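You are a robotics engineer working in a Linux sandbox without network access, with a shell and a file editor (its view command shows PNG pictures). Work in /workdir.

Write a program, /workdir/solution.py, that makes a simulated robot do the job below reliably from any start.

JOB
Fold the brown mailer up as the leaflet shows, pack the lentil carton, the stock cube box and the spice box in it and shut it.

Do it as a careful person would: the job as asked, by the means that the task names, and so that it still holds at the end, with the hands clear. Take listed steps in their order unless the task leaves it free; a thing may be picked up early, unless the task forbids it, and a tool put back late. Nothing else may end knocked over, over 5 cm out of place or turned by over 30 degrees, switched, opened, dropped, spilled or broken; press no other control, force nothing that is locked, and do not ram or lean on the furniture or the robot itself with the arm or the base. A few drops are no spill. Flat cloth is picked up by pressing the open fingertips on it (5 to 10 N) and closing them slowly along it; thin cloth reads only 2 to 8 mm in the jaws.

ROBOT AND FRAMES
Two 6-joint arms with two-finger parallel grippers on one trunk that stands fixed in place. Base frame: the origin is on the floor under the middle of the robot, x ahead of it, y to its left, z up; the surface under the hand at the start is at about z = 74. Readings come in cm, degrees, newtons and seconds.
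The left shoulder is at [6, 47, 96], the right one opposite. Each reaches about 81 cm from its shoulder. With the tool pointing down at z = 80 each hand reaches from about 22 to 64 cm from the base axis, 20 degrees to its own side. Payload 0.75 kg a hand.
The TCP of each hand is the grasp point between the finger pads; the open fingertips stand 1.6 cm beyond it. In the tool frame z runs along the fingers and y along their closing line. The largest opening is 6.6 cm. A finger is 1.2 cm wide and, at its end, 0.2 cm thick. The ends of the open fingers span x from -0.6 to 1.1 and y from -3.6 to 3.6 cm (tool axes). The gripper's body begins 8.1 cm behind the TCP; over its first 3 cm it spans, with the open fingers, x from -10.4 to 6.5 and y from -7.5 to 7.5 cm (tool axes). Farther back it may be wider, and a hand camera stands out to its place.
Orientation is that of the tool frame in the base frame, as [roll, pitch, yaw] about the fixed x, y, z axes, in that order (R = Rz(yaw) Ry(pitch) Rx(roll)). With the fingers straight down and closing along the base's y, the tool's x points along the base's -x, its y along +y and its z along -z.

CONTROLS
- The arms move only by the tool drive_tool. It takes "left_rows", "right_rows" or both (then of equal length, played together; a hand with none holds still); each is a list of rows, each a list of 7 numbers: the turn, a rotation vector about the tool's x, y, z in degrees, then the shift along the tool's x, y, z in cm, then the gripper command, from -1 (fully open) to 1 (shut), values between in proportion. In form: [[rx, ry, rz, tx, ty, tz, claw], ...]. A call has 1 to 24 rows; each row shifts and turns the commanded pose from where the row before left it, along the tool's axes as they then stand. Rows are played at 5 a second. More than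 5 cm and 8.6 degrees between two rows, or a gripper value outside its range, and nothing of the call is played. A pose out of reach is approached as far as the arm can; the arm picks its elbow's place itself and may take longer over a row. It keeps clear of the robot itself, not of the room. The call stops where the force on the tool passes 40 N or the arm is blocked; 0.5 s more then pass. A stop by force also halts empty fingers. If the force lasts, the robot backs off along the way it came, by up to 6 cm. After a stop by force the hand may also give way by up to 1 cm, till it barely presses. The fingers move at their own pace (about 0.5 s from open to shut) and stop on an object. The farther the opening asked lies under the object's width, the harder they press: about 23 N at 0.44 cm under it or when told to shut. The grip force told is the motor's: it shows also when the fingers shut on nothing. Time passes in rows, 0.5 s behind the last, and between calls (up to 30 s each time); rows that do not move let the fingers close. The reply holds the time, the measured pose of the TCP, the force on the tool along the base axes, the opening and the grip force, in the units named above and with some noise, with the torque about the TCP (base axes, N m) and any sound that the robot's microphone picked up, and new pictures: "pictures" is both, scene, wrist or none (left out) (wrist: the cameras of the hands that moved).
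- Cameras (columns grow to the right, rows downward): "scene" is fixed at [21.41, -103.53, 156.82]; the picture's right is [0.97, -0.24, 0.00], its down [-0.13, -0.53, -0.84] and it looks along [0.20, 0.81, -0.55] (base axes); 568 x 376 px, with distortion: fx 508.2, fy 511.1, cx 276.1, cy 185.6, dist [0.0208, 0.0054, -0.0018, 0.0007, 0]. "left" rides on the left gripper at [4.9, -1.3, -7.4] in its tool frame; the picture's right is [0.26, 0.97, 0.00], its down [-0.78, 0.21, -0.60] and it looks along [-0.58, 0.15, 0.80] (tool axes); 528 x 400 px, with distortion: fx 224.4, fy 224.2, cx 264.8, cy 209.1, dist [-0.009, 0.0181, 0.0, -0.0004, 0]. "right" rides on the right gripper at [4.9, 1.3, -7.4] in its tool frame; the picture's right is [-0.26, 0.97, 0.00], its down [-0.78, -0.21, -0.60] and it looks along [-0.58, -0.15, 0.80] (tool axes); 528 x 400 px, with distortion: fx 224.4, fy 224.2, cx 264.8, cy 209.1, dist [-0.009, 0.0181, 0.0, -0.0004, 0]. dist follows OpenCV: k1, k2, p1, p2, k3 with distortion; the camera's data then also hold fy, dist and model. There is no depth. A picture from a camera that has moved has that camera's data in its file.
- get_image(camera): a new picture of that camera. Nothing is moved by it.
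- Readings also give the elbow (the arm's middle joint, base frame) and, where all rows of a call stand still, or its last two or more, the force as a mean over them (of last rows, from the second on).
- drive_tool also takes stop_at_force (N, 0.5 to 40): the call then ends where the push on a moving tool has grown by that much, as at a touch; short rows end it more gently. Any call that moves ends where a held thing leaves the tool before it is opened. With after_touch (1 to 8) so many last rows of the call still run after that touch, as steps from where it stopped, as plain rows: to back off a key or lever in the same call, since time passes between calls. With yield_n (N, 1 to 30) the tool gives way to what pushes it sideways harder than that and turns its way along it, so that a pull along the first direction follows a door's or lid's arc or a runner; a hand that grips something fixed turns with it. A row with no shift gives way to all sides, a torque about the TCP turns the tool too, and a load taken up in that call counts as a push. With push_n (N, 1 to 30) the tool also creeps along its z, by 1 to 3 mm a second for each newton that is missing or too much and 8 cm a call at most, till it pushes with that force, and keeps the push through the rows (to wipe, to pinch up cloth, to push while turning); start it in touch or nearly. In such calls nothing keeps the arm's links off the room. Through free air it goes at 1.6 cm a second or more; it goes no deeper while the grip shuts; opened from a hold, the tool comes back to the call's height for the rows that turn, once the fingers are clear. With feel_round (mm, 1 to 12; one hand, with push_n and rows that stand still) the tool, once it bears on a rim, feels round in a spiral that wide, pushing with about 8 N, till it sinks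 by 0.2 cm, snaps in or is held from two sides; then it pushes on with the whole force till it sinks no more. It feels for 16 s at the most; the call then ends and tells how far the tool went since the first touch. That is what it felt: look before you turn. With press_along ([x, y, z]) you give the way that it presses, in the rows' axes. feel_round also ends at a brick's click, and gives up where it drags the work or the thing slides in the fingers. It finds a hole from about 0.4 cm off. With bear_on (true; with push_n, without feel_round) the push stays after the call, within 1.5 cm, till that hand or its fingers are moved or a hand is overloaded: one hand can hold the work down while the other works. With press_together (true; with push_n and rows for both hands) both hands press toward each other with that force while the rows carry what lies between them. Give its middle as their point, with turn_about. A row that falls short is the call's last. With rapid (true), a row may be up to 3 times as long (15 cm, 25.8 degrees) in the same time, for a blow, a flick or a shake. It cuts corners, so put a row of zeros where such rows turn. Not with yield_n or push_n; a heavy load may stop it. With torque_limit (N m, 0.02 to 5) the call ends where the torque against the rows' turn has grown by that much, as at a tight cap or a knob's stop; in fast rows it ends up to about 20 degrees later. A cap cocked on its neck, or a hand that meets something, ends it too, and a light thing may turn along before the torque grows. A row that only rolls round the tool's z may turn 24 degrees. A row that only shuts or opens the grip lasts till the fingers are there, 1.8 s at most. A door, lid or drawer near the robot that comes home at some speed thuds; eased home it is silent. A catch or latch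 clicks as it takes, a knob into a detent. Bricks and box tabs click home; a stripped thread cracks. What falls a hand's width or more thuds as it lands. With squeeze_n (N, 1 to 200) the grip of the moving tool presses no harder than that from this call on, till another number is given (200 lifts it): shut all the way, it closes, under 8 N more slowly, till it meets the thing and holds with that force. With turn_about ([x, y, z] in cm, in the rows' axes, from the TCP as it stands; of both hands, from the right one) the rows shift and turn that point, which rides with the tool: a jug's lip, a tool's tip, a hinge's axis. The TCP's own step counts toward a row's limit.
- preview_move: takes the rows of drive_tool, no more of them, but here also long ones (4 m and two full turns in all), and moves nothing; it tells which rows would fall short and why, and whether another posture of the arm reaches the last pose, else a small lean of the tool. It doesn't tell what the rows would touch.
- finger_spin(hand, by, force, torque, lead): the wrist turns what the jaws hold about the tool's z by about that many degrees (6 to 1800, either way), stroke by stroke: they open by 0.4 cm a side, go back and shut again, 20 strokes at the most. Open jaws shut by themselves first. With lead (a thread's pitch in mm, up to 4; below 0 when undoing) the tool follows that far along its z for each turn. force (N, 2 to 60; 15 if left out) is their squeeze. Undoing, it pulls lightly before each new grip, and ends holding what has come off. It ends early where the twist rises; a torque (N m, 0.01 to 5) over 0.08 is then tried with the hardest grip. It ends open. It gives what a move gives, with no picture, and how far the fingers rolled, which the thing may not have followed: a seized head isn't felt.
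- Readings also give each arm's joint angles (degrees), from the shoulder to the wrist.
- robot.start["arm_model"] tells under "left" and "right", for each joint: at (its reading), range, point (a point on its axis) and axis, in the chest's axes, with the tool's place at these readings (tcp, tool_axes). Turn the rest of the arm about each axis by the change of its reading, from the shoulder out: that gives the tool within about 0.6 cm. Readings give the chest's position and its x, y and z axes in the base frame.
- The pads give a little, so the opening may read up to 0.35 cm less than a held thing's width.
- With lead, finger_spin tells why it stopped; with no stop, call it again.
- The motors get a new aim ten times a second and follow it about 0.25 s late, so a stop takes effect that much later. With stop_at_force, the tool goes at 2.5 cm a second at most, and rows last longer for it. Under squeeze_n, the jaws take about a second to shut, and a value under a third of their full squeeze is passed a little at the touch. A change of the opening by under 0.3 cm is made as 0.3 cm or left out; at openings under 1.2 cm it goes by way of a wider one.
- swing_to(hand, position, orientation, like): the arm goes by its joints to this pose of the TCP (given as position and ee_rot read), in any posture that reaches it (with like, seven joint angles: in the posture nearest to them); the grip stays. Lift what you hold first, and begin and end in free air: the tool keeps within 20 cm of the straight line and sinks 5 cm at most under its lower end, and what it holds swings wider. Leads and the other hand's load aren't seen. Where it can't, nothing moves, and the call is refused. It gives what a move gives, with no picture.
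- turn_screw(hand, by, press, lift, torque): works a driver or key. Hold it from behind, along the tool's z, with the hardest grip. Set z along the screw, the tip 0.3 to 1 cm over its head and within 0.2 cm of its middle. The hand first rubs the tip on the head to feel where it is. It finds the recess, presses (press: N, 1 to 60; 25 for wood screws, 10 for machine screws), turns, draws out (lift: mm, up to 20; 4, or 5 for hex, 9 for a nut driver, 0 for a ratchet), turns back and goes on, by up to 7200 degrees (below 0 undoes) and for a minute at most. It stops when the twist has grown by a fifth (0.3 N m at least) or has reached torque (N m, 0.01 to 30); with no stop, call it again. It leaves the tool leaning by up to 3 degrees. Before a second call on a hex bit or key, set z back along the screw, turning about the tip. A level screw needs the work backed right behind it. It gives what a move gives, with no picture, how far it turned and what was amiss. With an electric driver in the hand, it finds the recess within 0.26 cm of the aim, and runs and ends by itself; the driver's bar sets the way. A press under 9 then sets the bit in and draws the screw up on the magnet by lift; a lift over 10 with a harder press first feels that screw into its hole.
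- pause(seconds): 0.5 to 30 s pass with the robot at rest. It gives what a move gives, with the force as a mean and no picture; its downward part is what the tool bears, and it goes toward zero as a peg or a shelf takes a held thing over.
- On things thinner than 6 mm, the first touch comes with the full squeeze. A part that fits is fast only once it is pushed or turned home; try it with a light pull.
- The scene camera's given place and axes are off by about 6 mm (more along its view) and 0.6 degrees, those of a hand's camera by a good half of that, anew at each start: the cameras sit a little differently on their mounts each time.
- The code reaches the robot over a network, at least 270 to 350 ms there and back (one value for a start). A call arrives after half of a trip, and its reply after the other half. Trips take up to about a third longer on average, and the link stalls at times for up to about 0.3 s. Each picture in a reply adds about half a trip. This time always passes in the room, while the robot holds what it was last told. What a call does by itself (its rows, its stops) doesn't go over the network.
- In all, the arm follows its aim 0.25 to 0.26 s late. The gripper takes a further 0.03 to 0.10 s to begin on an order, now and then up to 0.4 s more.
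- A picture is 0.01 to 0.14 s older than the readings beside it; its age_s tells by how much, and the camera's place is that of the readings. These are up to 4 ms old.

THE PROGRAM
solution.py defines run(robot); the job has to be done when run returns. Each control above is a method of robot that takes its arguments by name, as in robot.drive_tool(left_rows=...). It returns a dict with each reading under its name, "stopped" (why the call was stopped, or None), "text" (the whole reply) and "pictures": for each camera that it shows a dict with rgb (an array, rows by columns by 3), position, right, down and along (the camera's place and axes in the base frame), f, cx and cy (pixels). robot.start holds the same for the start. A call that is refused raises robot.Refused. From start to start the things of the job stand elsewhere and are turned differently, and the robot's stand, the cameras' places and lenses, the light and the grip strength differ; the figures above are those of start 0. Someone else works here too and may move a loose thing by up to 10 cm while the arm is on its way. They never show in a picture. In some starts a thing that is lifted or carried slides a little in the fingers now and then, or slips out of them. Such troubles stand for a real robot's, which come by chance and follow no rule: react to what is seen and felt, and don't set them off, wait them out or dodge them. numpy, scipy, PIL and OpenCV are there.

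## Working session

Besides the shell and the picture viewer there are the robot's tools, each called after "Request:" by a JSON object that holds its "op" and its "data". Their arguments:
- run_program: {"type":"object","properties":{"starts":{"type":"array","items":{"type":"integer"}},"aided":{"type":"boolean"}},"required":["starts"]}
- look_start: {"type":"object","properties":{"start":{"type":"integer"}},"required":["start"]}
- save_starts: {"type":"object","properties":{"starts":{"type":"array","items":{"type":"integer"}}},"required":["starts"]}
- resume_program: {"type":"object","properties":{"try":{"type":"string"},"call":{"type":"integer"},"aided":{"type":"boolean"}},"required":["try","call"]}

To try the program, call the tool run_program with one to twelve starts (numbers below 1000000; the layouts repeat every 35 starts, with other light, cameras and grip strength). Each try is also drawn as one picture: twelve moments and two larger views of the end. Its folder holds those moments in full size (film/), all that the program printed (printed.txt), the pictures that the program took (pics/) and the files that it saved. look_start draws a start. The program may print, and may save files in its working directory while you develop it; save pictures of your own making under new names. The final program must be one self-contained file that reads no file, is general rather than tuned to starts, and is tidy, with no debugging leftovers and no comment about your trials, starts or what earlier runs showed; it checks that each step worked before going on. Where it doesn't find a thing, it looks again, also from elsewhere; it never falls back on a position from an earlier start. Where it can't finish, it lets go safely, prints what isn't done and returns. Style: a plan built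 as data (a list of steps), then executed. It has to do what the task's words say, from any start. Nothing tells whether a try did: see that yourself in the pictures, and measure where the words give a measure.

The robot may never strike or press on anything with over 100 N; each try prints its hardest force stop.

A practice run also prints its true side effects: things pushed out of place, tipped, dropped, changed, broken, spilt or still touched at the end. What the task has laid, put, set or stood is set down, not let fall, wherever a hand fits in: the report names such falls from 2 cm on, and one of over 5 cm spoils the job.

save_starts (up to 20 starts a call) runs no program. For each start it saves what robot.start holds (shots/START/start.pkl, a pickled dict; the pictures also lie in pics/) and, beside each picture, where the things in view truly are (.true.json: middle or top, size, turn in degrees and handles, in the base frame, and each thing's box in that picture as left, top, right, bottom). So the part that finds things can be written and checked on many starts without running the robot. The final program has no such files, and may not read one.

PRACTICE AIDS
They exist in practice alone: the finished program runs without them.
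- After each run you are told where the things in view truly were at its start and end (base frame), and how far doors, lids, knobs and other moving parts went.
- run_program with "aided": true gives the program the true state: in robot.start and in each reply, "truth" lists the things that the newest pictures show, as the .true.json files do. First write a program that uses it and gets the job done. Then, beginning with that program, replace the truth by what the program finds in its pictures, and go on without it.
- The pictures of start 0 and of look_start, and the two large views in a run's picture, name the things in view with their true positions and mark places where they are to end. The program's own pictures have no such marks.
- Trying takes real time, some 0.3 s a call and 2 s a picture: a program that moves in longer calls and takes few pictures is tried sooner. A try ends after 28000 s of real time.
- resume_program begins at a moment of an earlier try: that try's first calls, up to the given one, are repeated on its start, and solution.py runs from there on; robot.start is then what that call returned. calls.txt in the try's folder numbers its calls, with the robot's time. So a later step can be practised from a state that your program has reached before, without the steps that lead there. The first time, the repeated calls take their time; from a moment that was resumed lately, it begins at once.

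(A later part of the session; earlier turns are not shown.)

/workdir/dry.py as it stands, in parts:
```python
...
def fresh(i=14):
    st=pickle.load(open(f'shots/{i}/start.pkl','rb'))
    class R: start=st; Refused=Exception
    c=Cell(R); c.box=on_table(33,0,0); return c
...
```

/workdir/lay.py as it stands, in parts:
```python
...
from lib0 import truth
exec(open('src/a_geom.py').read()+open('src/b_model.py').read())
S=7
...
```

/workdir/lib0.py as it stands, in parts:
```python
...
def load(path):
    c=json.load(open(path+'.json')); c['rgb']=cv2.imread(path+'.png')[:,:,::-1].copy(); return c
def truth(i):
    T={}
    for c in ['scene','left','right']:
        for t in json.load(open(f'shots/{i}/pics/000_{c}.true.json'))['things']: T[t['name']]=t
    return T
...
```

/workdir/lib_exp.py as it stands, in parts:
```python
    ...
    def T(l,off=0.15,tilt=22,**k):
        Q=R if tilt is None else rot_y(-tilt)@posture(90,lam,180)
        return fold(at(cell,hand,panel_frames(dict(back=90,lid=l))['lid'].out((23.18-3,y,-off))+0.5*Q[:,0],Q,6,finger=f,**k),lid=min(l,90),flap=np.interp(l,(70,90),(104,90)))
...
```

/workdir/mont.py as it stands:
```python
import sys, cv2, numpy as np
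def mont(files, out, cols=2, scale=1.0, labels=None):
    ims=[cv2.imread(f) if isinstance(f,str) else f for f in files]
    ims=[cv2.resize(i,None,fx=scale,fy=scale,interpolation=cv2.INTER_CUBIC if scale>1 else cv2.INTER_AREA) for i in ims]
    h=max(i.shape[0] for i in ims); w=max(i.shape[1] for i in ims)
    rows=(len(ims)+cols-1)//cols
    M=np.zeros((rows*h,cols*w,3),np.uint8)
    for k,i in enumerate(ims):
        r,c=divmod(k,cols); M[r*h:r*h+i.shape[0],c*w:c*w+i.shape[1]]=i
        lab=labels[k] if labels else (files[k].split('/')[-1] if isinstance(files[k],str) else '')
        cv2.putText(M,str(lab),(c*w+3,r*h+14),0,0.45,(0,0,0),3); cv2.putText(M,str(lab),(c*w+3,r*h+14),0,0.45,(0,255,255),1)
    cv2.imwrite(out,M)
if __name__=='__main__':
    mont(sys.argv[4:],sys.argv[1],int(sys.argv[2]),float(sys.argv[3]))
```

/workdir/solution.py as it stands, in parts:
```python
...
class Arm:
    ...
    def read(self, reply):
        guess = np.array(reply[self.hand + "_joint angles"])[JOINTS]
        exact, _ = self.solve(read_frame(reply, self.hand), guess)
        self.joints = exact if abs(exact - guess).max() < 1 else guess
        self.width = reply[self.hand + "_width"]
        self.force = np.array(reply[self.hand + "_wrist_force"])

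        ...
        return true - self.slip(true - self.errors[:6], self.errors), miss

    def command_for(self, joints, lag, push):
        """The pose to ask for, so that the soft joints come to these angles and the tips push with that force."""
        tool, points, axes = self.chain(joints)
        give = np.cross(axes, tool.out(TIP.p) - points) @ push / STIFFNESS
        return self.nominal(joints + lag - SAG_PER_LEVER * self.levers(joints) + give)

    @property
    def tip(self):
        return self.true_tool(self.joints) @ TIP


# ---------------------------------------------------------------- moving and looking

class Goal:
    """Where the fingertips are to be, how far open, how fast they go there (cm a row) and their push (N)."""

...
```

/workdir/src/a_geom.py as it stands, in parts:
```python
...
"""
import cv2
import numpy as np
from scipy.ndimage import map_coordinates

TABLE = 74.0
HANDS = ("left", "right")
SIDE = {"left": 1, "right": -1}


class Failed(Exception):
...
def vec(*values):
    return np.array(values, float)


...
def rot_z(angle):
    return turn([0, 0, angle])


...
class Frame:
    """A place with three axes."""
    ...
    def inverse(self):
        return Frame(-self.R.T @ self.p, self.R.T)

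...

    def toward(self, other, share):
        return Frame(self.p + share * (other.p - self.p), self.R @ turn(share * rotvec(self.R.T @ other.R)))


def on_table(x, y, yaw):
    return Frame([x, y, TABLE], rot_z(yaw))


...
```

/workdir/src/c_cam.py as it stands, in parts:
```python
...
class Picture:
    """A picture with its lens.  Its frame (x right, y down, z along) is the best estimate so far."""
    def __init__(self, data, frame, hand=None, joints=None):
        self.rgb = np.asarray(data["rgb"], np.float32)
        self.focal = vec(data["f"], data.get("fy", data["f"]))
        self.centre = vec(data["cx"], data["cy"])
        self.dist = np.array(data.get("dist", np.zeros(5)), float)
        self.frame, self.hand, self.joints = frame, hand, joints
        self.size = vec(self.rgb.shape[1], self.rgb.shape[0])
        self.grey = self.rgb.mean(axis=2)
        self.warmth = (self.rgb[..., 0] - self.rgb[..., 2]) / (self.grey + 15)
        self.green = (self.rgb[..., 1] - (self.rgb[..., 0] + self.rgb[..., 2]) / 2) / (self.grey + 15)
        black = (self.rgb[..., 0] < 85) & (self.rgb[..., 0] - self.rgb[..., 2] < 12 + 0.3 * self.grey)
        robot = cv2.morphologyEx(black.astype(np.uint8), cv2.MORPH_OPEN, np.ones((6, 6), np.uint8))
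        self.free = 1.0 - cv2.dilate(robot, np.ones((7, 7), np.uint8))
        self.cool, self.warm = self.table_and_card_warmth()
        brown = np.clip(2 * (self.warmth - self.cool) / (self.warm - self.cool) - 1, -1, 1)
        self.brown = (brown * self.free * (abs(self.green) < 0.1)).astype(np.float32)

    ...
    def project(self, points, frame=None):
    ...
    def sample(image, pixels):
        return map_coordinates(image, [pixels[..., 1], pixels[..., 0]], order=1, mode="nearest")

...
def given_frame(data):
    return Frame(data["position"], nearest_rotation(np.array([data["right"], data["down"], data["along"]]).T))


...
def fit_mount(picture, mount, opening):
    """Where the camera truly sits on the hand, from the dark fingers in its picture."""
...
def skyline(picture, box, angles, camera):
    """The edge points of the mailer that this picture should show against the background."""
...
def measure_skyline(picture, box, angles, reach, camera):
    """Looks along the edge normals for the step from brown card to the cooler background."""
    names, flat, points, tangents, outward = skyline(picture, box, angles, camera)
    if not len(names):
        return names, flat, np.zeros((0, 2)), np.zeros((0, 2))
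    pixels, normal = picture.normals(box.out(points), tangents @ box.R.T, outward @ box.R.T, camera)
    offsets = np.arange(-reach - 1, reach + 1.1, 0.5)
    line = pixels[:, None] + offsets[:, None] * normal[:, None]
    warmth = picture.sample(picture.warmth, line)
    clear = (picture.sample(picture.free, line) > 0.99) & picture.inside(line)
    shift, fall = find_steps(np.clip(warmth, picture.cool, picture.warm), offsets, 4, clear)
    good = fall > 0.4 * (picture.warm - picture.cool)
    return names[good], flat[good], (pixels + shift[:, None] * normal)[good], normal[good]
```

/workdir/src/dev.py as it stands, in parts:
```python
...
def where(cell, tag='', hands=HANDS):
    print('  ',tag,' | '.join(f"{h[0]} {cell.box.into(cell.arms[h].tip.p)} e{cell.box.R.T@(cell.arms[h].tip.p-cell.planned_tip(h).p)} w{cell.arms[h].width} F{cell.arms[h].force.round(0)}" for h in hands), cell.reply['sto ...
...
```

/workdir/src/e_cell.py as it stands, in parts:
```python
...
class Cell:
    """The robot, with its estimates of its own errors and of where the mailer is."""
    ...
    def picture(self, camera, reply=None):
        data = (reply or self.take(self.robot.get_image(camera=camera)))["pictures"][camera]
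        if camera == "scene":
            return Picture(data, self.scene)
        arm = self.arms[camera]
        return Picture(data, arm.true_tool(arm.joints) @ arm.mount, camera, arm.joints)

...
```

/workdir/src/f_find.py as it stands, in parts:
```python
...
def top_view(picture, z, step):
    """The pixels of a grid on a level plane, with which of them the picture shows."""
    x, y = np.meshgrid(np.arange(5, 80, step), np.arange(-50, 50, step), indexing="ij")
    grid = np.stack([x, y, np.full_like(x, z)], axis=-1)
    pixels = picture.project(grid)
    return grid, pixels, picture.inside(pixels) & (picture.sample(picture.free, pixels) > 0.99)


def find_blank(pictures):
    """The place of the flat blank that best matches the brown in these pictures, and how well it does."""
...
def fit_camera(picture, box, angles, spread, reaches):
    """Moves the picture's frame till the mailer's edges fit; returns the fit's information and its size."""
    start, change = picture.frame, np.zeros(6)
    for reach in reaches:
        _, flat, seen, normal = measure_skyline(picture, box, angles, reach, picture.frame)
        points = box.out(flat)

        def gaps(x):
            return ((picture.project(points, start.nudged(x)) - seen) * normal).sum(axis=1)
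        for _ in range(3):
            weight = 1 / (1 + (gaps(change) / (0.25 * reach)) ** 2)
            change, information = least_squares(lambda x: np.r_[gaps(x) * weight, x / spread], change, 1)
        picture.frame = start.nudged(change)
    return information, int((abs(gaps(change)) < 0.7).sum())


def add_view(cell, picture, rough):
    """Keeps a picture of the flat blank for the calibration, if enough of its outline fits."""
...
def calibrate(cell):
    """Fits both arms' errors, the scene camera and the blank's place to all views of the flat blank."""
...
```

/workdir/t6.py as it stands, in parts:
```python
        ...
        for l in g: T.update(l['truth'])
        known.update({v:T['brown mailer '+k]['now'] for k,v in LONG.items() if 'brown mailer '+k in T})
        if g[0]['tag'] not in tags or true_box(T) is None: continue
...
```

```bash
cd /workdir && for r in 040 049 052 053; do echo "== $r"; cut -c1-200 runs/${r}_start14/printed.txt | head -40; done; tail -5 runs/049_start14/calls.txt | cut -c1-300; grep -i "left\b.*tool\|held" runs/049_start14/calls.txt | cut -c1-400 | head
```

```text
== 040
[pre] [33.5, 1.4, 74.1] 12.8 Lbe=17 Li=14 Rfe=19
[in] [33.5, 1.4, 74.1] 12.8 Lbe=49 Li=14 Rfe=19
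[top] [30.7, 2.1, 74.2] -2.2 B=144 Lfe=1 Lbe=-32 Li=14 Rbe=-14 Ri=14
[top] [30.4, 2.2, 74.2] -4.0 B=146 Lfe=1 Lbe=-32 Li=14 Rbe=-24 Ri=14
[rel] [33.3, 1.3, 74.1] 12.1 Lfe=1 Lbe=-3 Li=14 Rfe=19 Ri=14
[b] [33.3, 1.3, 74.1] 12.1 Lfe=1 Lbe=-3 Li=14 Rfe=19 Rbe=-11 Ri=14
   dragged l [-2.7 11.6  0.6] e[-0.2 -0.4  0.1] w4.96 F[-6.  2.  8.] | r [ -2.3 -10.7   0.6] e[0.2 1.3 0.2] w4.96 F[-6. -5.  4.] 
[drag] [39.5, 3.3, 74.2] 3.6 Lfe=1 Lbe=-3 Li=14 Rfe=19 Rbe=-11 Ri=14
   dragged l [-2.8 11.7  0.6] e[-0.3 -0.3  0.1] w4.99 F[-7.  4.  5.] | r [ -2.7 -11.8   0.6] e[-0.2  0.2  0.1] w4.93 F[-6. -6.  4.] 
[drag] [40.6, 3.7, 74.2] 4.0 Lfe=1 Lbe=-3 Li=14 Rfe=19 Rbe=-11 Ri=14
== checkpoint back: call 189
[pre] [40.7, 3.7, 74.1] 4.0 B=79 Lfe=1 Lbe=-3 Rfe=19 Ri=14
[in] [40.7, 3.7, 74.1] 4.0 B=79 Lfe=1 Lbe=-3 Rfe=50 Ri=14
[top] [44.2, 2.7, 74.2] -12.1 F=143 B=79 Lfe=-12 Li=14 Rfe=-32 Rbe=-11 Ri=14
[top] [44.2, 2.8, 74.2] -12.1 F=144 B=79 Lfe=-17 Li=14 Rfe=-32 Rbe=-11 Ri=14
[rel] [40.8, 3.7, 74.2] 2.2 Lfe=-6 Lbe=-4 Li=14 Rfe=-3 Rbe=-11 Ri=14
[f] [40.8, 3.7, 74.2] 2.2 Lfe=-6 Li=14 Rfe=-3 Rbe=-11 Ri=14
== checkpoint front: call 222
== 049
    heard: click, click
   (left the tool)
   near r [-3.5 -9.2  2. ] e[0. 0. 0.] w1.41 F[1. 0. 1.] stopped in row 9 (right hand): the held thing left the tool; the commanded pose is now the measured one
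[near] [40.7, 8.7, 74.2] 0.0 F=87 Lfe=90 Lo=90 Lt=80 Li=100 Lw=1 Rfe=90 Rbe=90 Ro=90 Rt=70 Ri=109
   shut r [-3.4 -9.2  2. ] e[ 0.1 -0.   0. ] w0.83 F[ 6.  9. -4.] 
[shut] [40.7, 8.8, 74.2] 0.0 F=87 Lfe=90 Lo=90 Lt=80 Li=100 Lw=1 Rfe=90 Ro=90 Rt=71 Ri=109
   slid r [-3.3 -9.2  1.9] e[0.2 0.  0.7] w0.83 F[-5. -6. 14.] 
[slid] [40.8, 8.8, 74.2] 0.0 F=87 Lfe=90 Lo=90 Lt=80 Li=100 Lw=1 Rfe=90 Ro=90 Rt=72 Ri=108
   o1 r [-3.3 -9.2  1.9] e[0.2 0.  0.7] w1.54 F[ 0.  1. -0.] 
[o1] [40.8, 8.9, 74.1] 0.0 F=88 Lfe=90 Lo=90 Lt=80 Li=100 Lw=1 Rfe=90 Ro=90 Rt=76 Ri=104
[free] [40.8, 8.9, 74.1] 0.0 F=88 Lfe=90 Lo=90 Lt=80 Li=99 Lw=1 Rfe=90 Ro=90 Rt=76 Ri=103
== checkpoint side2: call 337
    heard: click, click
   seat l [-1.7  8.2  6. ] e[ 0.3 -0.3  0.3] w0.0 F[ 1. -1. 15.] | r [-2.1 -8.3  6.1] e[-0.1  0.2  0.4] w0.0 F[ 1.  3. 10.] 
[seat] [40.7, 8.9, 74.1] 0.0 F=89 B=89 Lfe=90 Lo=90 Lt=86 Li=93 Lw=1 Rfe=90 Ro=90 Rt=81 Ri=99
[seated] [40.7, 8.9, 74.1] 0.0 F=89 B=89 Lo=90 Lt=86 Li=93 Lw=1 Ro=90 Rt=81 Ri=99
== checkpoint seated: call 346
== 052
[held] [37.8, 1.1, 74.1] -1.1 F=89 B=89 Lo=90 Lt=94 Li=86 Lw=1 Ro=90 Rt=89
[pre] [37.8, 1.1, 74.1] -1.1 F=90 B=90 Lo=90 Lt=94 Li=86 Lw=1 Ro=90 Rt=89
[flap] [37.9, 1.1, 74.1] -1.1 F=90 B=90 lid=4 flap=114 Lbe=90 Lo=90 Lt=94 Li=86 Lw=1 Ro=90 Rt=89
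[flapped] [37.9, 1.1, 74.1] -1.1 F=90 B=90 lid=2 flap=61 Lfe=90 Lbe=90 Lo=90 Lt=94 Li=86 Lw=1 Ro=90 Rt=89
[held] [37.8, 1.1, 74.1] -1.1 F=90 B=90 lid=2 Lfe=90 Lo=90 Lt=93 Li=86 Lw=1 Rfe=90 Ro=90 Rt=89
[w60] [37.8, 1.2, 74.1] -1.1 F=90 B=91 lid=7 Lfe=90 Lo=90 Lt=93 Li=86 Lw=59 Rfe=90 Ro=90 Rt=89
    l [ 2.9 10.8 10.4] e[-0.1 -0.1  0.2] w0.0 F[ 8.  0. -4.] | r [-0.1 -1.9  0.5] e[0.1 0.1 0. ] w0.0 F[-3. -5. 17.] 
[wing] [37.8, 1.2, 74.1] -1.1 F=90 B=88 lid=-5 flap=61 Lbe=90 Lo=90 Lt=93 Li=86 Lw=170 Rfe=90 Rbe=90 Ro=90 Rt=89 Ri=90
    l [ 5.7  5.7 10.4] e[ 0.4  0.3 -0.1] w0.0 F[-6.  4.  4.] | r [-0.  -1.9  0.5] e[0.2 0.1 0. ] w0.0 F[-3. -5. 16.] 
[winged] [37.8, 1.2, 74.1] -1.1 F=90 B=89 Lfe=90 Lo=90 Lt=93 Li=86 Lw=96 Rfe=90 Rbe=90 Ro=90 Rt=89 Ri=90
[held] [37.9, 1.2, 74.1] -1.1 F=90 B=89 lid=-1 Lfe=90 Lo=90 Lt=93 Li=86 Rfe=90 Ro=90 Rt=89 Ri=90
[w60] [37.9, 1.2, 74.1] -1.1 F=90 B=91 Lfe=90 Lo=90 Lt=93 Li=86 Rfe=90 Ro=90 Rt=89 Ri=90 Rw=59
    l [-0.3  2.   0.5] e[ 0.1 -0.   0. ] w0.0 F[-4.  3. 17.] | r [  2.8 -10.7  10.3] e[-0.1  0.1  0.1] w0.0 F[ 7.  1. -4.] 
[wing] [37.9, 1.2, 74.1] -1.1 F=90 B=88 lid=-5 flap=60 Lfe=90 Lbe=90 Lo=90 Lt=93 Li=86 Rbe=90 Rt=89 Ri=90 Rw=171
    l [-0.3  2.   0.4] e[ 0.1 -0.  -0. ] w0.0 F[-3.  3. 16.] | r [ 5.8 -5.8 10.5] e[ 0.5 -0.3  0.1] w0.0 F[-5. -5.  3.] 
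[winged] [37.9, 1.2, 74.1] -1.1 F=90 B=89 lid=-1 flap=60 Lbe=90 Lo=90 Lt=93 Li=86 Lw=96 Rbe=90 Ro=90 Rt=89 Ri=90 Rw=96
[wings] [37.9, 1.2, 74.1] -1.1 F=90 B=89 lid=-1 flap=60 Lo=90 Lt=93 Li=86 Lw=96 Ro=90 Rt=89 Ri=90 Rw=96
== checkpoint wings: call 407
[pre] [37.9, 1.2, 74.1] -1.1 B=89 lid=-1 flap=60 Lo=90 Lt=93 Li=86 Lw=96 Ro=90 Rt=89 Ri=90 Rw=96
   pre r [ 5.7 -0.7 19.3] e[ 0.   0.  -0.1] w5.6 F[ 1. -0.  3.] 
[bent] [37.9, 1.2, 74.2] -1.1 B=91 lid=6 flap=115 Lo=90 Lt=93 Li=86 Lw=96 Ro=90 Rt=89 Ri=90 Rw=96
   bent r [ 5.  -0.7 16.1] e[0.3 0.1 0.5] w5.09 F[-6. -4.  7.] 
[l28] [37.9, 1.2, 74.1] -1.1 F=90 B=91 lid=23 flap=116 Lfe=90 Lo=90 Lt=93 Lw=96 Ro=90 Rt=89 Ri=90 Rw=96
   l28 r [ 0.1 -0.7 14. ] e[0.2 0.1 0.4] w4.51 F[5. 5. 0.] 
[l58] [37.9, 1.2, 74.1] -1.1 F=90 B=91 lid=55 flap=116 Lfe=90 Lt=93 Li=86 Lw=96 Rfe=90 Ro=90 Rt=89 Ri=90 Rw=96
   l58 r [-3.1 -0.8  9.7] e[ 0.  -0.   0.1] w4.54 F[0. 0. 6.] 
[l66] [38.2, 1.1, 74.1] -1.8 F=90 B=91 lid=62 flap=115 Lfe=90 Lo=90 Lt=93 Li=86 Lw=96 Rfe=90 Ro=90 Rt=89 Ri=90 Rw=96
   l66 r [-3.3 -0.8  8.5] e[ 0.3 -0.   0.3] w4.54 F[-1. -1.  7.] 
[let] [38.2, 1.2, 74.2] -1.8 F=90 B=91 lid=54 flap=67 Lo=90 Lt=93 Li=86 Lw=96 Ro=90 Rt=89 Ri=90 Rw=96
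   let r [-3.  -0.8  9. ] e[ 1.1 -0.   1.4] w5.92 F[ 2. -2. 12.] 
[home] [37.8, 2.4, 74.2] 2.2 F=89 B=91 lid=63 flap=45 Lo=90 Lt=93 Lw=96 Ro=90 Rt=89 Ri=90 Rw=96
   home r [-4.4  0.2  8.5] e[1.1 0.9 2.9] w6.62 F[-5. -9. 23.] 
   (left the tool)
[shut] [37.6, 2.0, 74.1] 4.0 F=89 B=91 lid=64 flap=22 Lo=90 Lt=93 Lw=96 Ro=90 Rt=89 Ri=90 Rw=96
== 053
[pre] [37.9, 1.2, 74.1] -1.1 F=90 B=89 lid=-1 flap=60 Lo=90 Lt=93 Li=86 Lw=96 Ro=90 Rt=89 Rw=96
   pre r [ 5.  -0.7 19.2] e[-0.2  0.  -0.2] w5.6 F[-1. -1.  2.] 
[bent] [37.9, 1.2, 74.2] -1.1 F=90 B=91 lid=5 flap=115 Lo=90 Lt=93 Li=86 Lw=96 Ro=90 Rt=89 Rw=96
   bent r [ 4.5 -0.7 15.8] e[0.2 0.1 0.2] w5.06 F[-7. -3.  5.] 
[l28] [37.9, 1.2, 74.1] -1.1 F=90 B=91 lid=22 flap=113 Lo=90 Lt=93 Li=86 Lw=96 Ro=90 Rt=89 Rw=96
   l28 r [ 0.6 -0.7 14.6] e[ 0.3 -0.   0.4] w3.81 F[6. 4. 0.] 
[l58] [38.0, 1.2, 74.1] -1.1 F=90 B=91 lid=56 flap=111 Lfe=90 Lo=90 Lt=93 Lw=96 Rfe=90 Ro=90 Rt=89 Ri=90 Rw=96
   l58 r [-3.  -0.7 10.3] e[-0.   0.   0.1] w3.84 F[2. 1. 6.] 
[l72] [38.1, 1.1, 74.1] -1.1 F=90 B=91 lid=70 flap=109 Lfe=90 Lt=93 Li=86 Lw=96 Rfe=90 Ro=90 Rt=89 Ri=90 Rw=96
   l72 r [-3.8 -0.8  8. ] e[ 0.1 -0.1 -0. ] w3.87 F[2. 1. 4.] 
[let] [38.1, 1.3, 75.1] -1.1 t9 F=89 B=91 lid=67 flap=103 Lfe=90 Lt=93 Li=86 Lw=96 Rfe=90 Ro=90 Rt=89 Ri=90 Rw=96
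   let r [-4.2 -0.6  8.2] e[0.5 0.2 0.8] w5.92 F[ 0. -2.  9.] 
[home] [36.6, 1.2, 74.1] 0.0 F=89 B=91 lid=90 flap=90 Lfe=90 Li=86 Lw=96 Rfe=90 Ro=90 Rt=89 Ri=90 Rw=96
   home r [-5.4 -0.8  5.4] e[ 0.2 -0.1 -0.1] w5.98 F[-3. -3.  5.] 
[shut] [36.6, 1.2, 74.1] 0.0 F=89 B=91 lid=91 flap=89 Lfe=90 Lt=93 Lw=96 Rfe=90 Ro=90 Rt=89 Ri=90 Rw=96
[later] [36.6, 1.2, 74.1] 0.0 F=89 B=91 lid=91 flap=89 Lt=93 Lw=96 Rfe=90 Ro=90 Rt=89 Ri=90 Rw=96
342 635.1 s get_image
343 638.7 s drive_tool
344 639.0 s get_image
345 639.5 s get_image
346 639.9 s get_image
```

View /workdir/runs/053_start14/film.png

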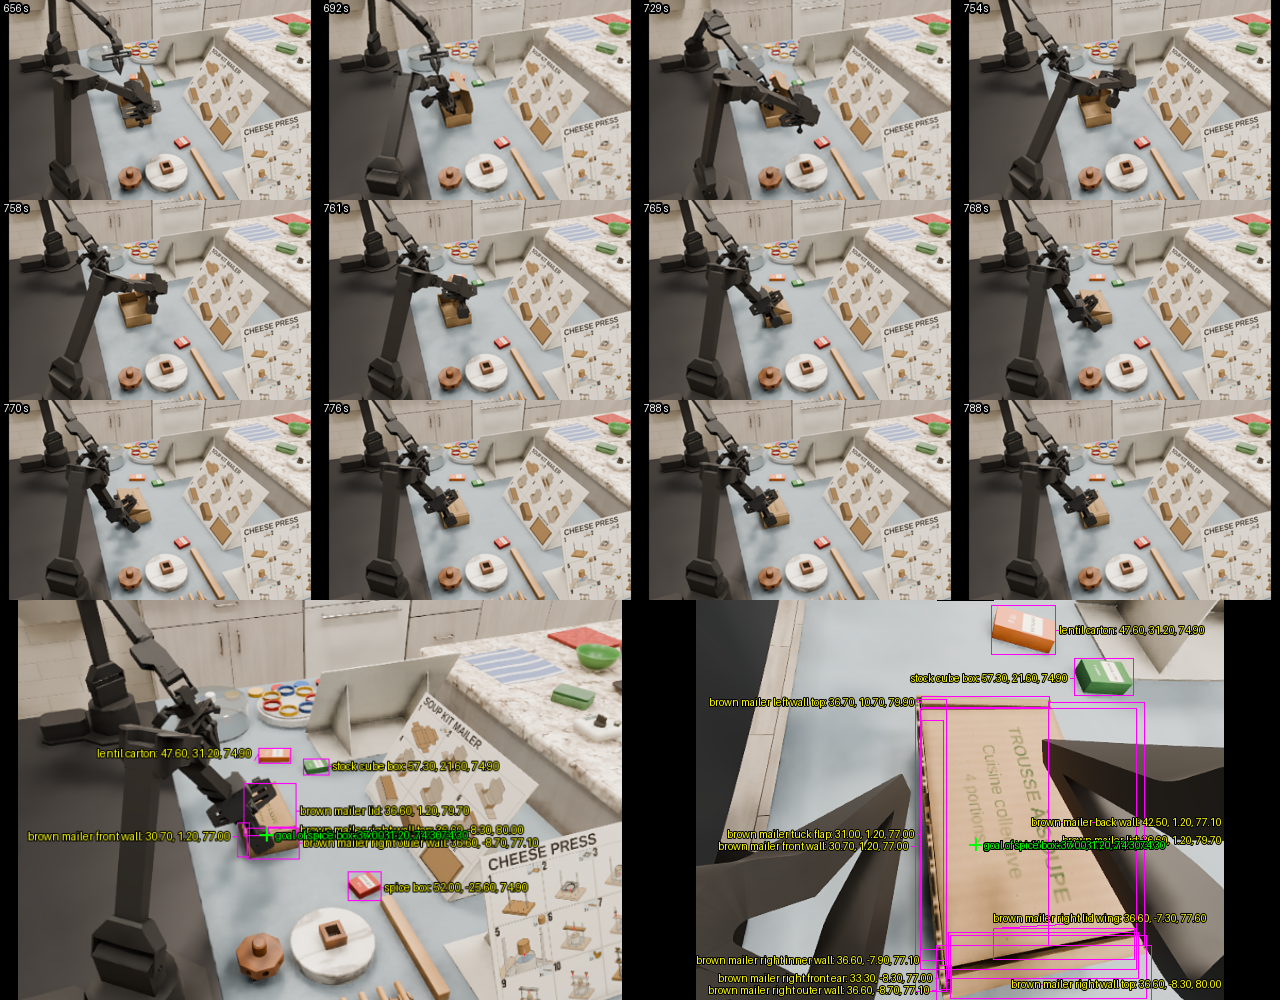

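```bash
cd /workdir && mkdir -p old && cp -r src old/src_v0 && cp lib_exp.py dry.py old/ && python3 - <<'E'
import re
p='src/a_geom.py'; s=open(p).read()
s=s.replace('''import cv2
import numpy as np
from scipy.ndimage import map_coordinates
''','''import re
from typing import Callable, NamedTuple

import cv2
import numpy as np
from scipy.ndimage import map_coordinates
''')
s=s.replace('''SIDE = {"left": 1, "right": -1}
''','''SIDE = {"left": 1, "right": -1}
X, Y, Z = np.eye(3)
''')
s=s.replace('''    def toward(self, other, share):''','''    @property
    def yaw(self):
        return np.degrees(np.arctan2(self.R[1, 0], self.R[0, 0]))

    def shifted(self, x, y, yaw):
        """Slid over the table and turned about the upright."""
        return Frame(self.p + vec(x, y, 0), rot_z(yaw) @ self.R)

    def toward(self, other, share):''')
s=s.rstrip('\n')+'''


def climb(score, x, steps, scales):
    """Changes one number at a time, by ever smaller steps, while the score grows."""
    x = np.array(x, float)
    best = score(x)
    for scale in scales:
        for _ in range(8):
            before = best
            for change in np.r_[np.diag(steps), -np.diag(steps)] * scale:
                result = score(x + change)
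                if result > best:
                    best, x = result, x + change
            if best == before:
                break
    return x, best
'''
open(p,'w').write(s)

p='src/c_cam.py'; s=open(p).read()
s=s.replace('''        black = (self.rgb''','''        hsv = cv2.cvtColor(cv2.GaussianBlur(self.rgb, (0, 0), 0.6), cv2.COLOR_RGB2HSV)
        self.hue, self.saturation = (hsv[..., 0] + 60) % 360 - 60, hsv[..., 1]
        black = (self.rgb''')
s=s.replace('''        self.brown = (brown * self.free * (abs(self.green) < 0.1)).astype(np.float32)''','''        self.brown = (brown * self.free * ((brown < 0) | (abs(self.hue - 36) < 12))).astype(np.float32)''')
s=s.replace('''    """Looks along the edge normals for the step from brown card to the cooler background."""
    names, flat, points, tangents, outward = skyline(picture, box, angles, camera)
    if not len(names):
        return names, flat, np.zeros((0, 2)), np.zeros((0, 2))
''','''    """Looks along the edge normals for the step from brown card to the cooler background.

    Returns the panel, flat place, pixel and normal of each edge point found, and how many were in clear view.
    """
    names, flat, points, tangents, outward = skyline(picture, box, angles, camera)
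    if not len(names):
        return names, flat, np.zeros((0, 2)), np.zeros((0, 2)), 0
''')
s=s.replace('''    return names[good], flat[good], (pixels + shift[:, None] * normal)[good], normal[good]''','''    in_view = int(clear[:, len(offsets) // 2].sum())
    return names[good], flat[good], (pixels + shift[:, None] * normal)[good], normal[good], in_view''')
open(p,'w').write(s)
p='src/f_find.py'; s=open(p).read()
s=s.replace("_, flat, seen, normal = measure_skyline","_, flat, seen, normal, _ = measure_skyline")
open(p,'w').write(s)
E
cat > src/i_goods.py <<'E'


# ---------------------------------------------------------------- finding the goods

class Good(NamedTuple):
    """A small box: its size, the hues it shows, the hand that takes it, where it waits and its y in the mailer."""
    name: str
    length: float
    width: float
    hues: tuple
    hand: str
    aside: tuple
    slot: float


THICK = 1.8
LENTILS = Good("lentil carton", 9.0, 5.0, (14, 26), "left", (25, 38, 0), 3.4)
STOCK = Good("stock cube box", 6.5, 4.5, (80, 160), "left", (55, 34, 0), -3.65)
SPICE = Good("spice box", 5.5, 4.5, (-15, 13), "right", (53, -21, 0), -0.25)
GOODS = (LENTILS, STOCK, SPICE)


def good_evidence(picture, good):
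    """1 where the picture has this good's colour, a little under 0 where it shows something else."""
    low, high = good.hues
    match = (picture.hue > low) & (picture.hue < high) & (picture.saturation > 0.25) & (picture.free > 0)
    return cv2.GaussianBlur(np.where(match, 1, -0.25 * picture.free).astype(np.float32), (0, 0), 1)


def good_covers(picture, evidence, good, place):
    """The evidence within the good's outline, and the outline's area in pixels."""
    corners = [(x * good.length / 2, y * good.width / 2, z) for x in (-1, 1) for y in (-1, 1) for z in (0, THICK)]
    hull = cv2.convexHull(np.round(16 * picture.project(place.out(corners))).astype(np.int32))
    mask = cv2.fillConvexPoly(np.zeros(evidence.shape, np.uint8), hull, 1, shift=4)
    return cv2.mean(evidence, mask)[0] * cv2.countNonZero(mask), cv2.contourArea(hull) / 256


def fit_good(picture, good, near):
    """The good's place close to this one, and the share of its outline that has its colour."""
    evidence = good_evidence(picture, good)
    area = good_covers(picture, evidence, good, near)[1]

    def score(x):
        return good_covers(picture, evidence, good, near.shifted(*x))[0] / max(area, 1)
    starts = [climb(score, (0, 0, yaw), (1, 1, 10), (1,)) for yaw in (0, -45, 45, 90)]
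    x, share = climb(score, max(starts, key=lambda start: start[1])[0], (1, 1, 8), (0.5, 0.25, 0.12, 0.06))
    place = near.shifted(*x)
    return place.shifted(0, 0, -180 * np.round(place.yaw / 180)), share


def search_good(picture, good):
    """The best match for the good anywhere on the free part of the table."""
    grid, pixels, shown = top_view(picture, TABLE + THICK / 2, 0.5)
    evidence = picture.sample(good_evidence(picture, good), pixels) * shown
    match = cv2.blur(evidence, (9, 9)) - 0.7 * cv2.blur(evidence, (29, 29))
    x, y = grid[..., 0], grid[..., 1]
    match[(x < 20) | (x > 68) | (y > 45) | (y < np.where(x < 48, -27, -40))] = -1
    return fit_good(picture, good, on_table(*grid[np.unravel_index(match.argmax(), match.shape)][:2], 0))
E
cat > t8.py <<'E'
import glob,pickle,numpy as np,time
G={}; exec(''.join(open(f).read() for f in sorted(glob.glob('src/[a-fi]_*.py'))),G); globals().update({k:v for k,v in G.items() if not k.startswith('__')})
import lib0
np.set_printoptions(precision=1,suppress=True,linewidth=200)
for i in range(35):
    st=pickle.load(open(f'shots/{i}/start.pkl','rb'))
    class R: start=st
    cell=Cell(R); T=lib0.truth(i)
    for hand,arm in cell.arms.items(): arm.mount,share=fit_mount(cell.picture(hand,st),arm.mount,arm.width)
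    pics=[cell.picture(c,st) for c in ('scene',*HANDS)]; cell.box,match=find_blank(pics)
    for p in pics: add_view(cell,p,True)
    calibrate(cell); m=T['brown mailer']; gauge=cell.box@on_table(*m['centre'][:2],m['yaw']+90).inverse()
    out=''
    for g in GOODS:
        t=gauge@on_table(*T[g.name]['centre'][:2],T[g.name]['yaw']+90)
        for c in ('scene',g.hand):
            p,s=search_good(cell.picture(c,st),g); e=t.inverse()@p
            out+=f' {e.p[0]:4.1f} {e.p[1]:4.1f} {(e.yaw+90)%180-90:3.0f} s{s:.2f}'.replace('0.','.') if np.linalg.norm(e.p)<3 else f'  ---({p.p[0]:.0f},{p.p[1]:.0f})s{s:.2f}'
        out+=' |'
    print(i,out)
E
time python3 t8.py
```

```text
0   .0 -.1  -4 s.31 -.0 -.1  -0 s.54 |  .1  .0   1 s.49 -.3 -.3  -2 s.11 |  .1 -.0   0 s.68 -.1  .0   1 s.54 |
1   .3 -.0  -1 s.52 -1.5  1.9  80 s-.01 |  .0  .1   4 s.17  .0 -.1  10 s.16 |  .1 -.2   3 s.63  .2 -.2  -2 s.59 |
2  -.0  .1   1 s.56  .1 -.0  -0 s.58 | -.1  .1   4 s.18 -.1  .0  -1 s.26 |  ---(58,19)s-0.11 -.1 -.0   2 s.57 |
3   .1 -.1   1 s.64  .2 -.2  -1 s.51 |  .0  .2  -0 s.26  .2 -.1  -2 s.40 | -.1 -.2  -2 s.62  .1 -.2   0 s.57 |
4  -.2  .0  -1 s.39 -.1 -.0  -1 s.55 | -.1 -.1  -4 s.48 -.1  .2   3 s.33 |  .1  .1  -0 s.65  .2  .0   1 s.51 |
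5  -.4  .4   6 s.38 -.4 -.0   1 s.43 | -.5 -.2 -17 s.13 -.2  .3   1 s-.07 |  .1  .1   2 s.55  ---(53,-16)s0.50 |
6  -.3 -.3  -2 s.44 -.1 -.1   0 s.56 |  ---(42,13)s-0.02  .1 -.0  -1 s.22 |  .2  .0  -3 s.61  .4  .1   1 s.59 |
7   .3 -.1  -1 s.63  .2 -.1  -1 s.47 |  .0 -.1   7 s.36 -1.8 -1.1 -88 s.03 |  .2 -.3   9 s.24  .1 -.3   0 s.60 |
8   .0 -.3   1 s.29 -.1 -.2  -2 s.46 | -.3 -.3   9 s.18 -.2 -.1  -7 s-.11 |  .2 -.1  -0 s.53  .1  .1   3 s.55 |
9  -.2  .1   2 s.36 -.0 -.0  -1 s.58 |  .0  .2   4 s.20 -.0  .1   1 s.44 |  .1 -.1  -2 s.61  .1 -.1   0 s.69 |
10  -.2  .2   1 s.57 -.0 -.0  -0 s.35 | -1.2  .7  57 s.03 -.6  .4  21 s-.04 |  .0  .1  -8 s.32 -.1 -.4  83 s.00 |
11  -.1  .1  -1 s.54 -.1  .2   0 s.51 | -.1  .3   2 s.21 -.3  .5  -1 s.13 |  .1  .2   3 s.60  .1  .2   0 s.56 |
12  -.1  .1  -0 s.43 -.1 -.0  -1 s.40 |  .0  .5   4 s.20 -.1  .2  -2 s-.02 |  .0  .0   2 s.56  .1 -.0   2 s.59 |
13   .1  .2  -3 s.69  .2 -.1  -1 s.59 |  .5  .1   1 s.04  .3 -.1  -1 s.48 |  .1 -.3   0 s.60 -.2  .0  -3 s.65 |
14   .1  .2  -3 s.42  .1  .1   1 s.37 |  .0 -.1 -10 s.42 -.4 -.6 -19 s.16 |  .0 -.0   3 s.66 -.0 -.1   2 s.33 |
15   .0  .1  -0 s.64 -.4 -.7  -7 s-.11 |  .0  .1   1 s.43  .1  .0   1 s.38 | -.0  .3   4 s.64 -.0  .1   2 s.65 |
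16  -.0 -.0   0 s.59  .0  .1  -1 s.61 |  .1  .1   1 s.59  .1  .2  -0 s.45 |  .3  .1   0 s.68  .2  .0   1 s.66 |
17   .1  .1   0 s.63 -.2  .1  -1 s.54 |  ---(68,40)s-0.05 -.4  .1  -5 s.18 |  .3  .1  -0 s.61  .3  .1   2 s.59 |
18  -.3  .2   3 s.63 -.3  .1   0 s.61 | -.3  .2   1 s.43 -.2  .2   3 s.23 |  ---(51,-8)s-0.00  .2  .2   4 s.65 |
19  -.3  .3   2 s.41 -.2  .1   1 s.44 | -.4  .1   2 s.33 -.2  .0   2 s.07 |  ---(59,-6)s-0.02  .3  .3   3 s.53 |
20  -.1  .0   0 s.62 -.1  .1   0 s.42 | -.2  .2  -2 s.33 -.1  .2   3 s.25 |  .3  .1   2 s.67  .2  .1  -1 s.59 |
21   ---(68,40)s-0.05 -.8  .1   3 s.64 | -.2  1.4  85 s.10  .0  .5   9 s.10 |  .3 -.1  -2 s.62 -.0  .0   1 s.47 |
22  -.2  .1   0 s.10 -.0 -.1  -1 s.68 |  .0 -.3   1 s.24 -.0  .0   1 s.43 |  .1  .0   1 s.64  .2 -.1   1 s.55 |
23   .3  .3  -1 s.60  .0 -.0   0 s.56 |  .1 -.1   0 s.28 -.0  .1   3 s.34 |  ---(71,35)s0.02  .0 -.1   2 s.70 |
24  -.2 -.1   4 s.14  1.0  2.0 -82 s.05 |  ---(44,8)s-0.02 -.0  .2   2 s.31 |  .2  .1  -1 s.55  .2  .1   0 s.53 |
25   .1 -.1   1 s.67  .3 -.0   1 s.35 |  .1  .1   2 s.25 -.0 -.0   5 s.04 |  .2 -.1   8 s.72  .2  .0   2 s.56 |
26   .1  .2   4 s.46  .1 -.3  -4 s-.08 | -.8  .6  59 s-.04  ---(53,6)s0.00 |  ---(71,36)s0.01 -.0 -.1   0 s.53 |
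27  -.2  .1  -1 s.72 -.3  .1   0 s.61 | -.1  .2   1 s.52 -.2  .2  -1 s.17 |  .1  .1   2 s.69  .1  .1   3 s.58 |
28  -.2  .4  17 s.45  .2  .0   1 s.52 | -.8  1.2  22 s.05  .2  .3   6 s.28 |  .5 -1.4  12 s.27  .0 -.2   1 s.55 |
29   .1  .0  -2 s.03  .1 -.1   0 s.33 |  .2 -.1   3 s.41  .2 -.0  -1 s.49 | -.1  .2   8 s.48  .1 -.3   1 s.66 |
30  -.0 -.0   1 s.62 -.1  .1   1 s.56 |  .0  .2   1 s.44  .3  .2   1 s.46 |  1.1 -.6  90 s.23  .1 -.1  -4 s.53 |
31  -.1  .3   1 s.60 -1.2  1.0  -1 s.43 | -1.7  .6  -1 s-.07 -1.5  1.1  -0 s.14 |  .1  .2   7 s.59  .2  .2   5 s.52 |
32  -.0  .3   2 s.69 -.1  .1   0 s.40 |  .1  .3  -3 s.36  .1  .3   1 s.08 |  .6  .6 -17 s.25  .3 -.0   1 s.63 |
33  -.1 -.0  -3 s.17  .0  .1   0 s.36 | -.1  .0   0 s.52  .1  .0  -4 s.32 |  .1  .1  -1 s.63  .2  .1   4 s.54 |
34   ---(64,38)s-0.08  1.2  .4   0 s.30 |  .2 -.3  -5 s.33  1.3 -.0   1 s-.06 | -.1 -.2   0 s.59 -.2 -.2   2 s.60 |
real	0m40.259s
user	0m39.880s
sys	0m0.459s
```

```bash
cd /workdir && cat > t9.py <<'E'
import glob,pickle,numpy as np,time,json,sys
G={}; exec(''.join(open(f).read() for f in sorted(glob.glob('src/[a-fi]_*.py'))),G); globals().update({k:v for k,v in G.items() if not k.startswith('__')})
from mont import mont
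ims=[];labs=[]
for i,cam,g in [(1,'scene',STOCK),(1,'left',STOCK),(5,'scene',STOCK),(5,'left',STOCK),(8,'left',STOCK),(10,'scene',STOCK),(12,'left',STOCK),(13,'scene',STOCK),(17,'scene',STOCK),(25,'left',STOCK),(26,'scene',STOCK),(31,'scene',STOCK),(31,'left',STOCK),(34,'left',STOCK),(22,'scene',LENTILS),(29,'scene',LENTILS),(24,'left',LENTILS),(31,'left',LENTILS),(34,'left',LENTILS),(10,'right',SPICE)]:
    st=pickle.load(open(f'shots/{i}/start.pkl','rb')); d=st['pictures'][cam]; pic=Picture(d,given_frame(d)); ev=good_evidence(pic,g)
    for t in json.load(open(f'shots/{i}/pics/000_{cam}.true.json'))['things']:
        if t['name']==g.name:
            l,tp,r,b=map(int,t['box']); sl=np.s_[max(0,tp-8):b+8,max(0,l-8):r+8]
            ims+=[cv2.resize(pic.rgb[sl][...,::-1].astype(np.uint8),(130,110),interpolation=cv2.INTER_NEAREST),cv2.resize(np.dstack([np.clip(ev[sl]*200+55,0,255).astype(np.uint8)]*3),(130,110),interpolation=cv2.INTER_NEAREST)]; labs+=[f'{i}{cam[0]}','']
            m=(pic.hue[sl]>g.hues[0])&(pic.hue[sl]<g.hues[1])
            if m.any(): print(i,cam,np.percentile(pic.saturation[sl][m],(10,50,90)).round(2),np.percentile(pic.hue[sl][m],(10,50,90)).round(), 'table',np.percentile(pic.hue[sl][0],50).round(),np.percentile(pic.saturation[sl][0],50).round(2))
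mont(ims,'v/a.png',8,1.0,labs)
E
python3 t9.py
```

```text
1 scene [0.1  0.27 0.52] [109. 117. 142.] table 196.0 0.08
1 left [0.05 0.21 0.35] [100. 110. 142.] table 194.0 0.03
5 scene [0.06 0.21 0.34] [ 96. 112. 147.] table 84.0 0.06
5 left [0.03 0.22 0.27] [111. 115. 138.] table 199.0 0.07
8 left [0.07 0.18 0.28] [103. 111. 140.] table 214.0 0.04
10 scene [0.01 0.14 0.3 ] [ 98. 110. 156.] table 179.0 0.02
12 left [0.03 0.2  0.39] [118. 123. 145.] table 199.0 0.08
13 scene [0.03 0.27 0.61] [ 96. 116. 154.] table 34.0 0.13Traceback (most recent call last):
  File "/workdir/t9.py", line 9, in <module>
    l,tp,r,b=map(int,t['box']); sl=np.s_[max(0,tp-8):b+8,max(0,l-8):r+8]
                     ~^^^^^^^
KeyError: 'box'
```

View /workdir/v/a.png

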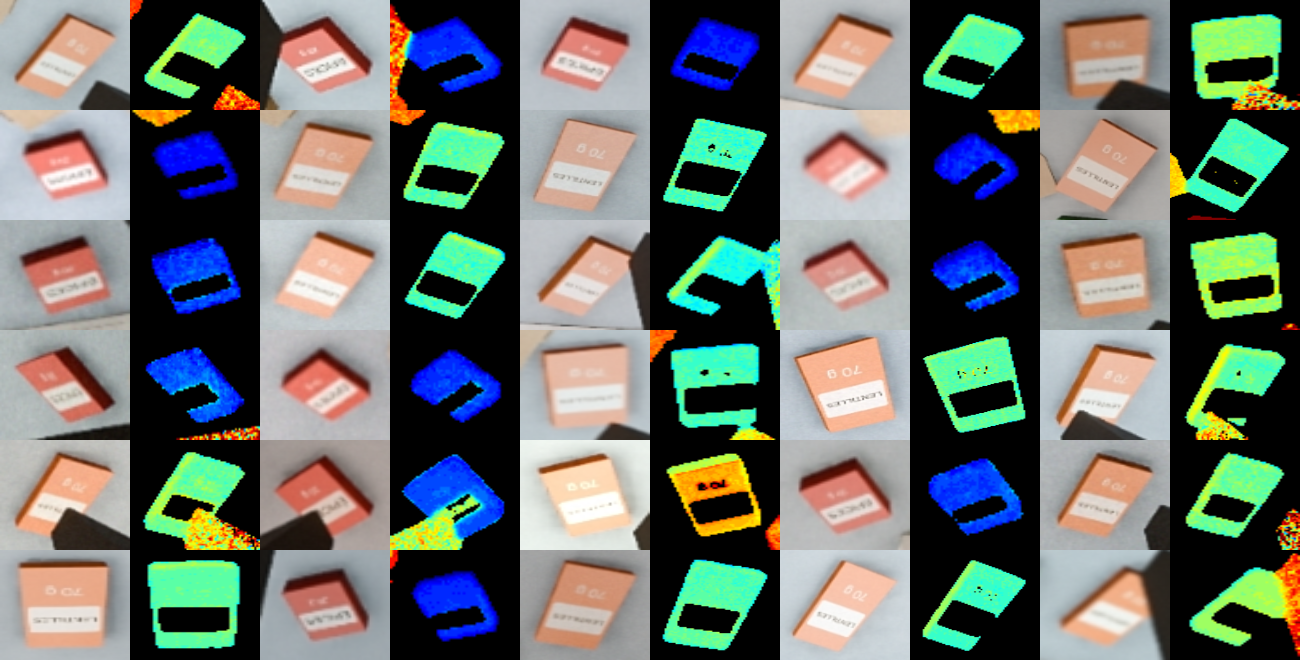

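```bash
cd /workdir && python3 - <<'E'
p='src/c_cam.py'; s=open(p).read()
s=s.replace('''        black = (self.rgb[..., 0] < 85) & (self.rgb[..., 0] - self.rgb[..., 2] < 12 + 0.3 * self.grey)
''','''        red, green, blue = np.moveaxis(self.rgb, 2, 0)
        black = (red < 85) & (red - blue < 12 + 0.3 * self.grey) & (green - red < 8 + 0.1 * self.grey)
''')
open(p,'w').write(s)
p='src/i_goods.py'; s=open(p).read()
s=s.replace('''    hues: tuple
''','''    hues: tuple
    saturation: float
''').replace('(14, 26), ','(14, 26), 0.22, ').replace('(80, 160), ','(80, 150), 0.13, ').replace('(-15, 13), ','(-15, 13), 0.22, ').replace('picture.saturation > 0.25','picture.saturation > good.saturation')
s=s.replace("its size, the hues it shows, the hand","its size and colour, the hand")
open(p,'w').write(s)
E
sed -i "s/if t\['name'\]==g.name:/if t['name']==g.name and 'box' in t:/; /if m.any()/d" t9.py; python3 t9.py; python3 t8.py | cut -c1-130
```

```text
0   .0 -.1  -4 s.31 -.0 -.1  -0 s.57 | -.0 -.0   0 s.73  .2  .1  -1 s.61 |  .1 -.0   0 s.71 -.0  .0   4 s.55 |
1   .3 -.0  -1 s.54 -1.5  1.8  81 s-.00 |  .3 -.2  -0 s.65  .3 -.2  -1 s.56 |  .2 -.2   0 s.67  .2 -.2  -0 s.63 |
2   .0  .0   1 s.58  .1 -.0  -1 s.61 | -.1  .1   2 s.70  .1  .1  -0 s.62 |  ---(57,-9)s-0.00 -.1 -.0   2 s.61 |
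3   .2 -.2   2 s.66  .3 -.1  -0 s.52 |  .3 -.2   1 s.65  .4 -.0  -1 s.61 | -.1 -.2  -2 s.64  .1 -.2   0 s.59 |
4  -.2  .0  -1 s.40 -.1 -.0  -1 s.58 |  .1  .2   1 s.75 -.0  .1  -1 s.58 |  .1  .1  -0 s.66  .2  .0   2 s.55 |
5  -.5  .1  -1 s.42 -.4 -.0   1 s.47 | -.6  .8  15 s.28 -.2  .2   3 s.59 |  .2  .4   1 s.57  ---(53,-16)s0.56 |
6  -.2 -.2  -1 s.49 -.0 -.2  -0 s.58 | -.7  1.7  42 s.07 -.0  .1   2 s.31 |  .2  .0  -1 s.64  .4  .1   1 s.62 |
7   .3 -.1  -0 s.66  .3 -.1  -0 s.52 |  .2 -.2  -1 s.64  .2 -.3   1 s.14 |  .2 -.3   9 s.26 -.0 -.3   1 s.64 |
8   .1 -.2   0 s.32 -.0 -.1  -0 s.53 |  .3 -.1  -3 s.59 -.1  .1   0 s.48 |  .2  .0  -1 s.56  .2  .0   0 s.60 |
9  -.2  .1   2 s.36 -.0  .0   1 s.59 | -.2 -.3  -9 s.44  .0  .1   3 s.65 |  .1 -.1  -2 s.63  .0 -.1   0 s.72 |
10  -.2  .2   1 s.61 -.0 -.0  -1 s.42 | -.2  .1  -1 s.57  .0  .1  -0 s.59 |  .1 -.1  -9 s.33 -.1 -.4  83 s.00 |
11  -.1  .1  -2 s.56 -.1  .2   0 s.53 |  .1  .7  10 s.43 -.1  .3   2 s.58 |  .1  .2  -3 s.63  .1  .2   1 s.59 |
12  -.1  .1  -0 s.48 -.1 -.0  -1 s.43 | -.0 -.0   0 s.57  .1  .1   1 s.59 |  .0  .1   3 s.59  .1  .0   3 s.63 |
13   .0  .2  -1 s.73  .2 -.1  -1 s.62 | -.4 -.5 -77 s.10  .1 -.1   2 s.69 |  .4 -.2   2 s.63 -.2  .0  -3 s.67 |
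14   .2  .1  -0 s.44  .1  .1  -0 s.40 |  .2 -.1  -1 s.68  .3  .1   0 s.60 |  .0 -.0   3 s.68  .0 -.0   1 s.35 |
15  -.0  .1  -0 s.67 -.6 -.9 -13 s-.11 |  .0  .1  -2 s.67  .1 -.1  -0 s.61 | -.0  .1   3 s.67 -.1  .2   2 s.69 |
16  -.0 -.0   0 s.60 -.0  .1  -1 s.64 |  .3  .1  -1 s.77  .0  .1   2 s.68 |  .4  .1  -2 s.69  .2  .0   0 s.68 |
17   .1  .1   0 s.65 -.3  .2  -1 s.57 |  ---(68,40)s-0.05 -.3  .3  -1 s.36 |  .3  .1  -0 s.64  .3  .1   2 s.61 |
18  -.3  .1   1 s.65 -.3  .1   0 s.63 | -.2  .2   2 s.63 -.0  .2   2 s.61 |  ---(47,-14)s0.04  .2  .2   4 s.68 |
19  -.1  .2   3 s.44 -.2  .1  -0 s.48 | -.2  .3  -0 s.66 -.2  .0  -1 s.57 |  ---(59,-6)s-0.02  .1  .2   2 s.56 |
20  -.1  .0   0 s.64 -.1  .1   0 s.45 | -.0  .1   1 s.66  .1  .2  -1 s.60 |  .4 -.1   5 s.69  .2  .1   0 s.61 |
21   ---(68,40)s-0.05 -.8  .1   3 s.70 |  .4  .5  -4 s.31  .1  .4   1 s.10 |  .4 -.1  -6 s.66 -.0  .0   1 s.50 |
22  -.2  .1   0 s.10 -.2 -.1  -0 s.71 |  .1  .1   1 s.64 -.0  .0  -1 s.59 |  .1  .0   1 s.67  .2 -.1   1 s.58 |
23   .3  .3  -1 s.64  .0 -.0   0 s.57 |  .1  .0   5 s.59  .1  .1   1 s.59 |  ---(71,35)s0.02  .0 -.1   1 s.72 |
24  -.2 -.1   2 s.17 -.4  .2  -1 s.07 |  ---(44,8)s-0.02  .1  .1   2 s.55 |  .2  .1  -1 s.60  .3  .2   2 s.58 |
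25   .1 -.1   1 s.68  .3 -.0   1 s.36 |  .2 -.1   1 s.67  .4 -.1  -1 s.54 |  .2 -.1   8 s.76  .2  .0   1 s.60 |
26   .2  .3   3 s.54  .1 -.3  -4 s-.07 |  .2  .1  -1 s.53  .2 -.1  -2 s.49 |  ---(72,36)s0.00 -.0 -.0   1 s.56 |
27  -.1  .1  -2 s.77 -.3  .0  -0 s.63 | -.1  .2  -2 s.74  .0  .3   3 s.60 |  .2  .1  -3 s.71  .2  .1   1 s.62 |
28  -.0  .2   5 s.53  .1 -.0   1 s.54 |  .3 -.0   6 s.53  .0  .3  12 s.38 |  .3 -1.6   9 s.33  .1 -.2   2 s.62 |
29   .2  .1  -2 s.04  .1 -.1   0 s.33 |  .3 -.1  -0 s.67  .2 -.0  -1 s.68 | -.1 -.1   8 s.50  .1 -.2  -1 s.69 |
30   .0  .0  -1 s.65  .0  .0   0 s.59 | -.0  .1  -3 s.66  .3  .2   3 s.67 |  1.0 -.5  82 s.26  .1 -.1  -1 s.56 |
31  -.0  .3   2 s.62 -1.1  1.0   0 s.47 |  .3  .1  -0 s.53 -1.2  1.1   1 s.43 |  .2  .0  -0 s.63  .2  .2   5 s.55 |
32   .0  .1   1 s.73 -.0  .1   1 s.45 |  .0  .1   2 s.62  .2  .2   0 s.60 |  .7  .5 -19 s.26  .3 -.0   1 s.67 |
33  -.2 -.0  -2 s.18  .1 -.0   4 s.39 |  .0  .2  -1 s.72  .2  .1   2 s.58 |  .1  .1  -1 s.65  .2  .1   3 s.58 |
34   ---(64,38)s-0.08  1.2  .5   1 s.44 |  .3  .0  -2 s.65  1.7 -.0   0 s.57 | -.1 -.2   0 s.61 -.2 -.2   2 s.63 |
```

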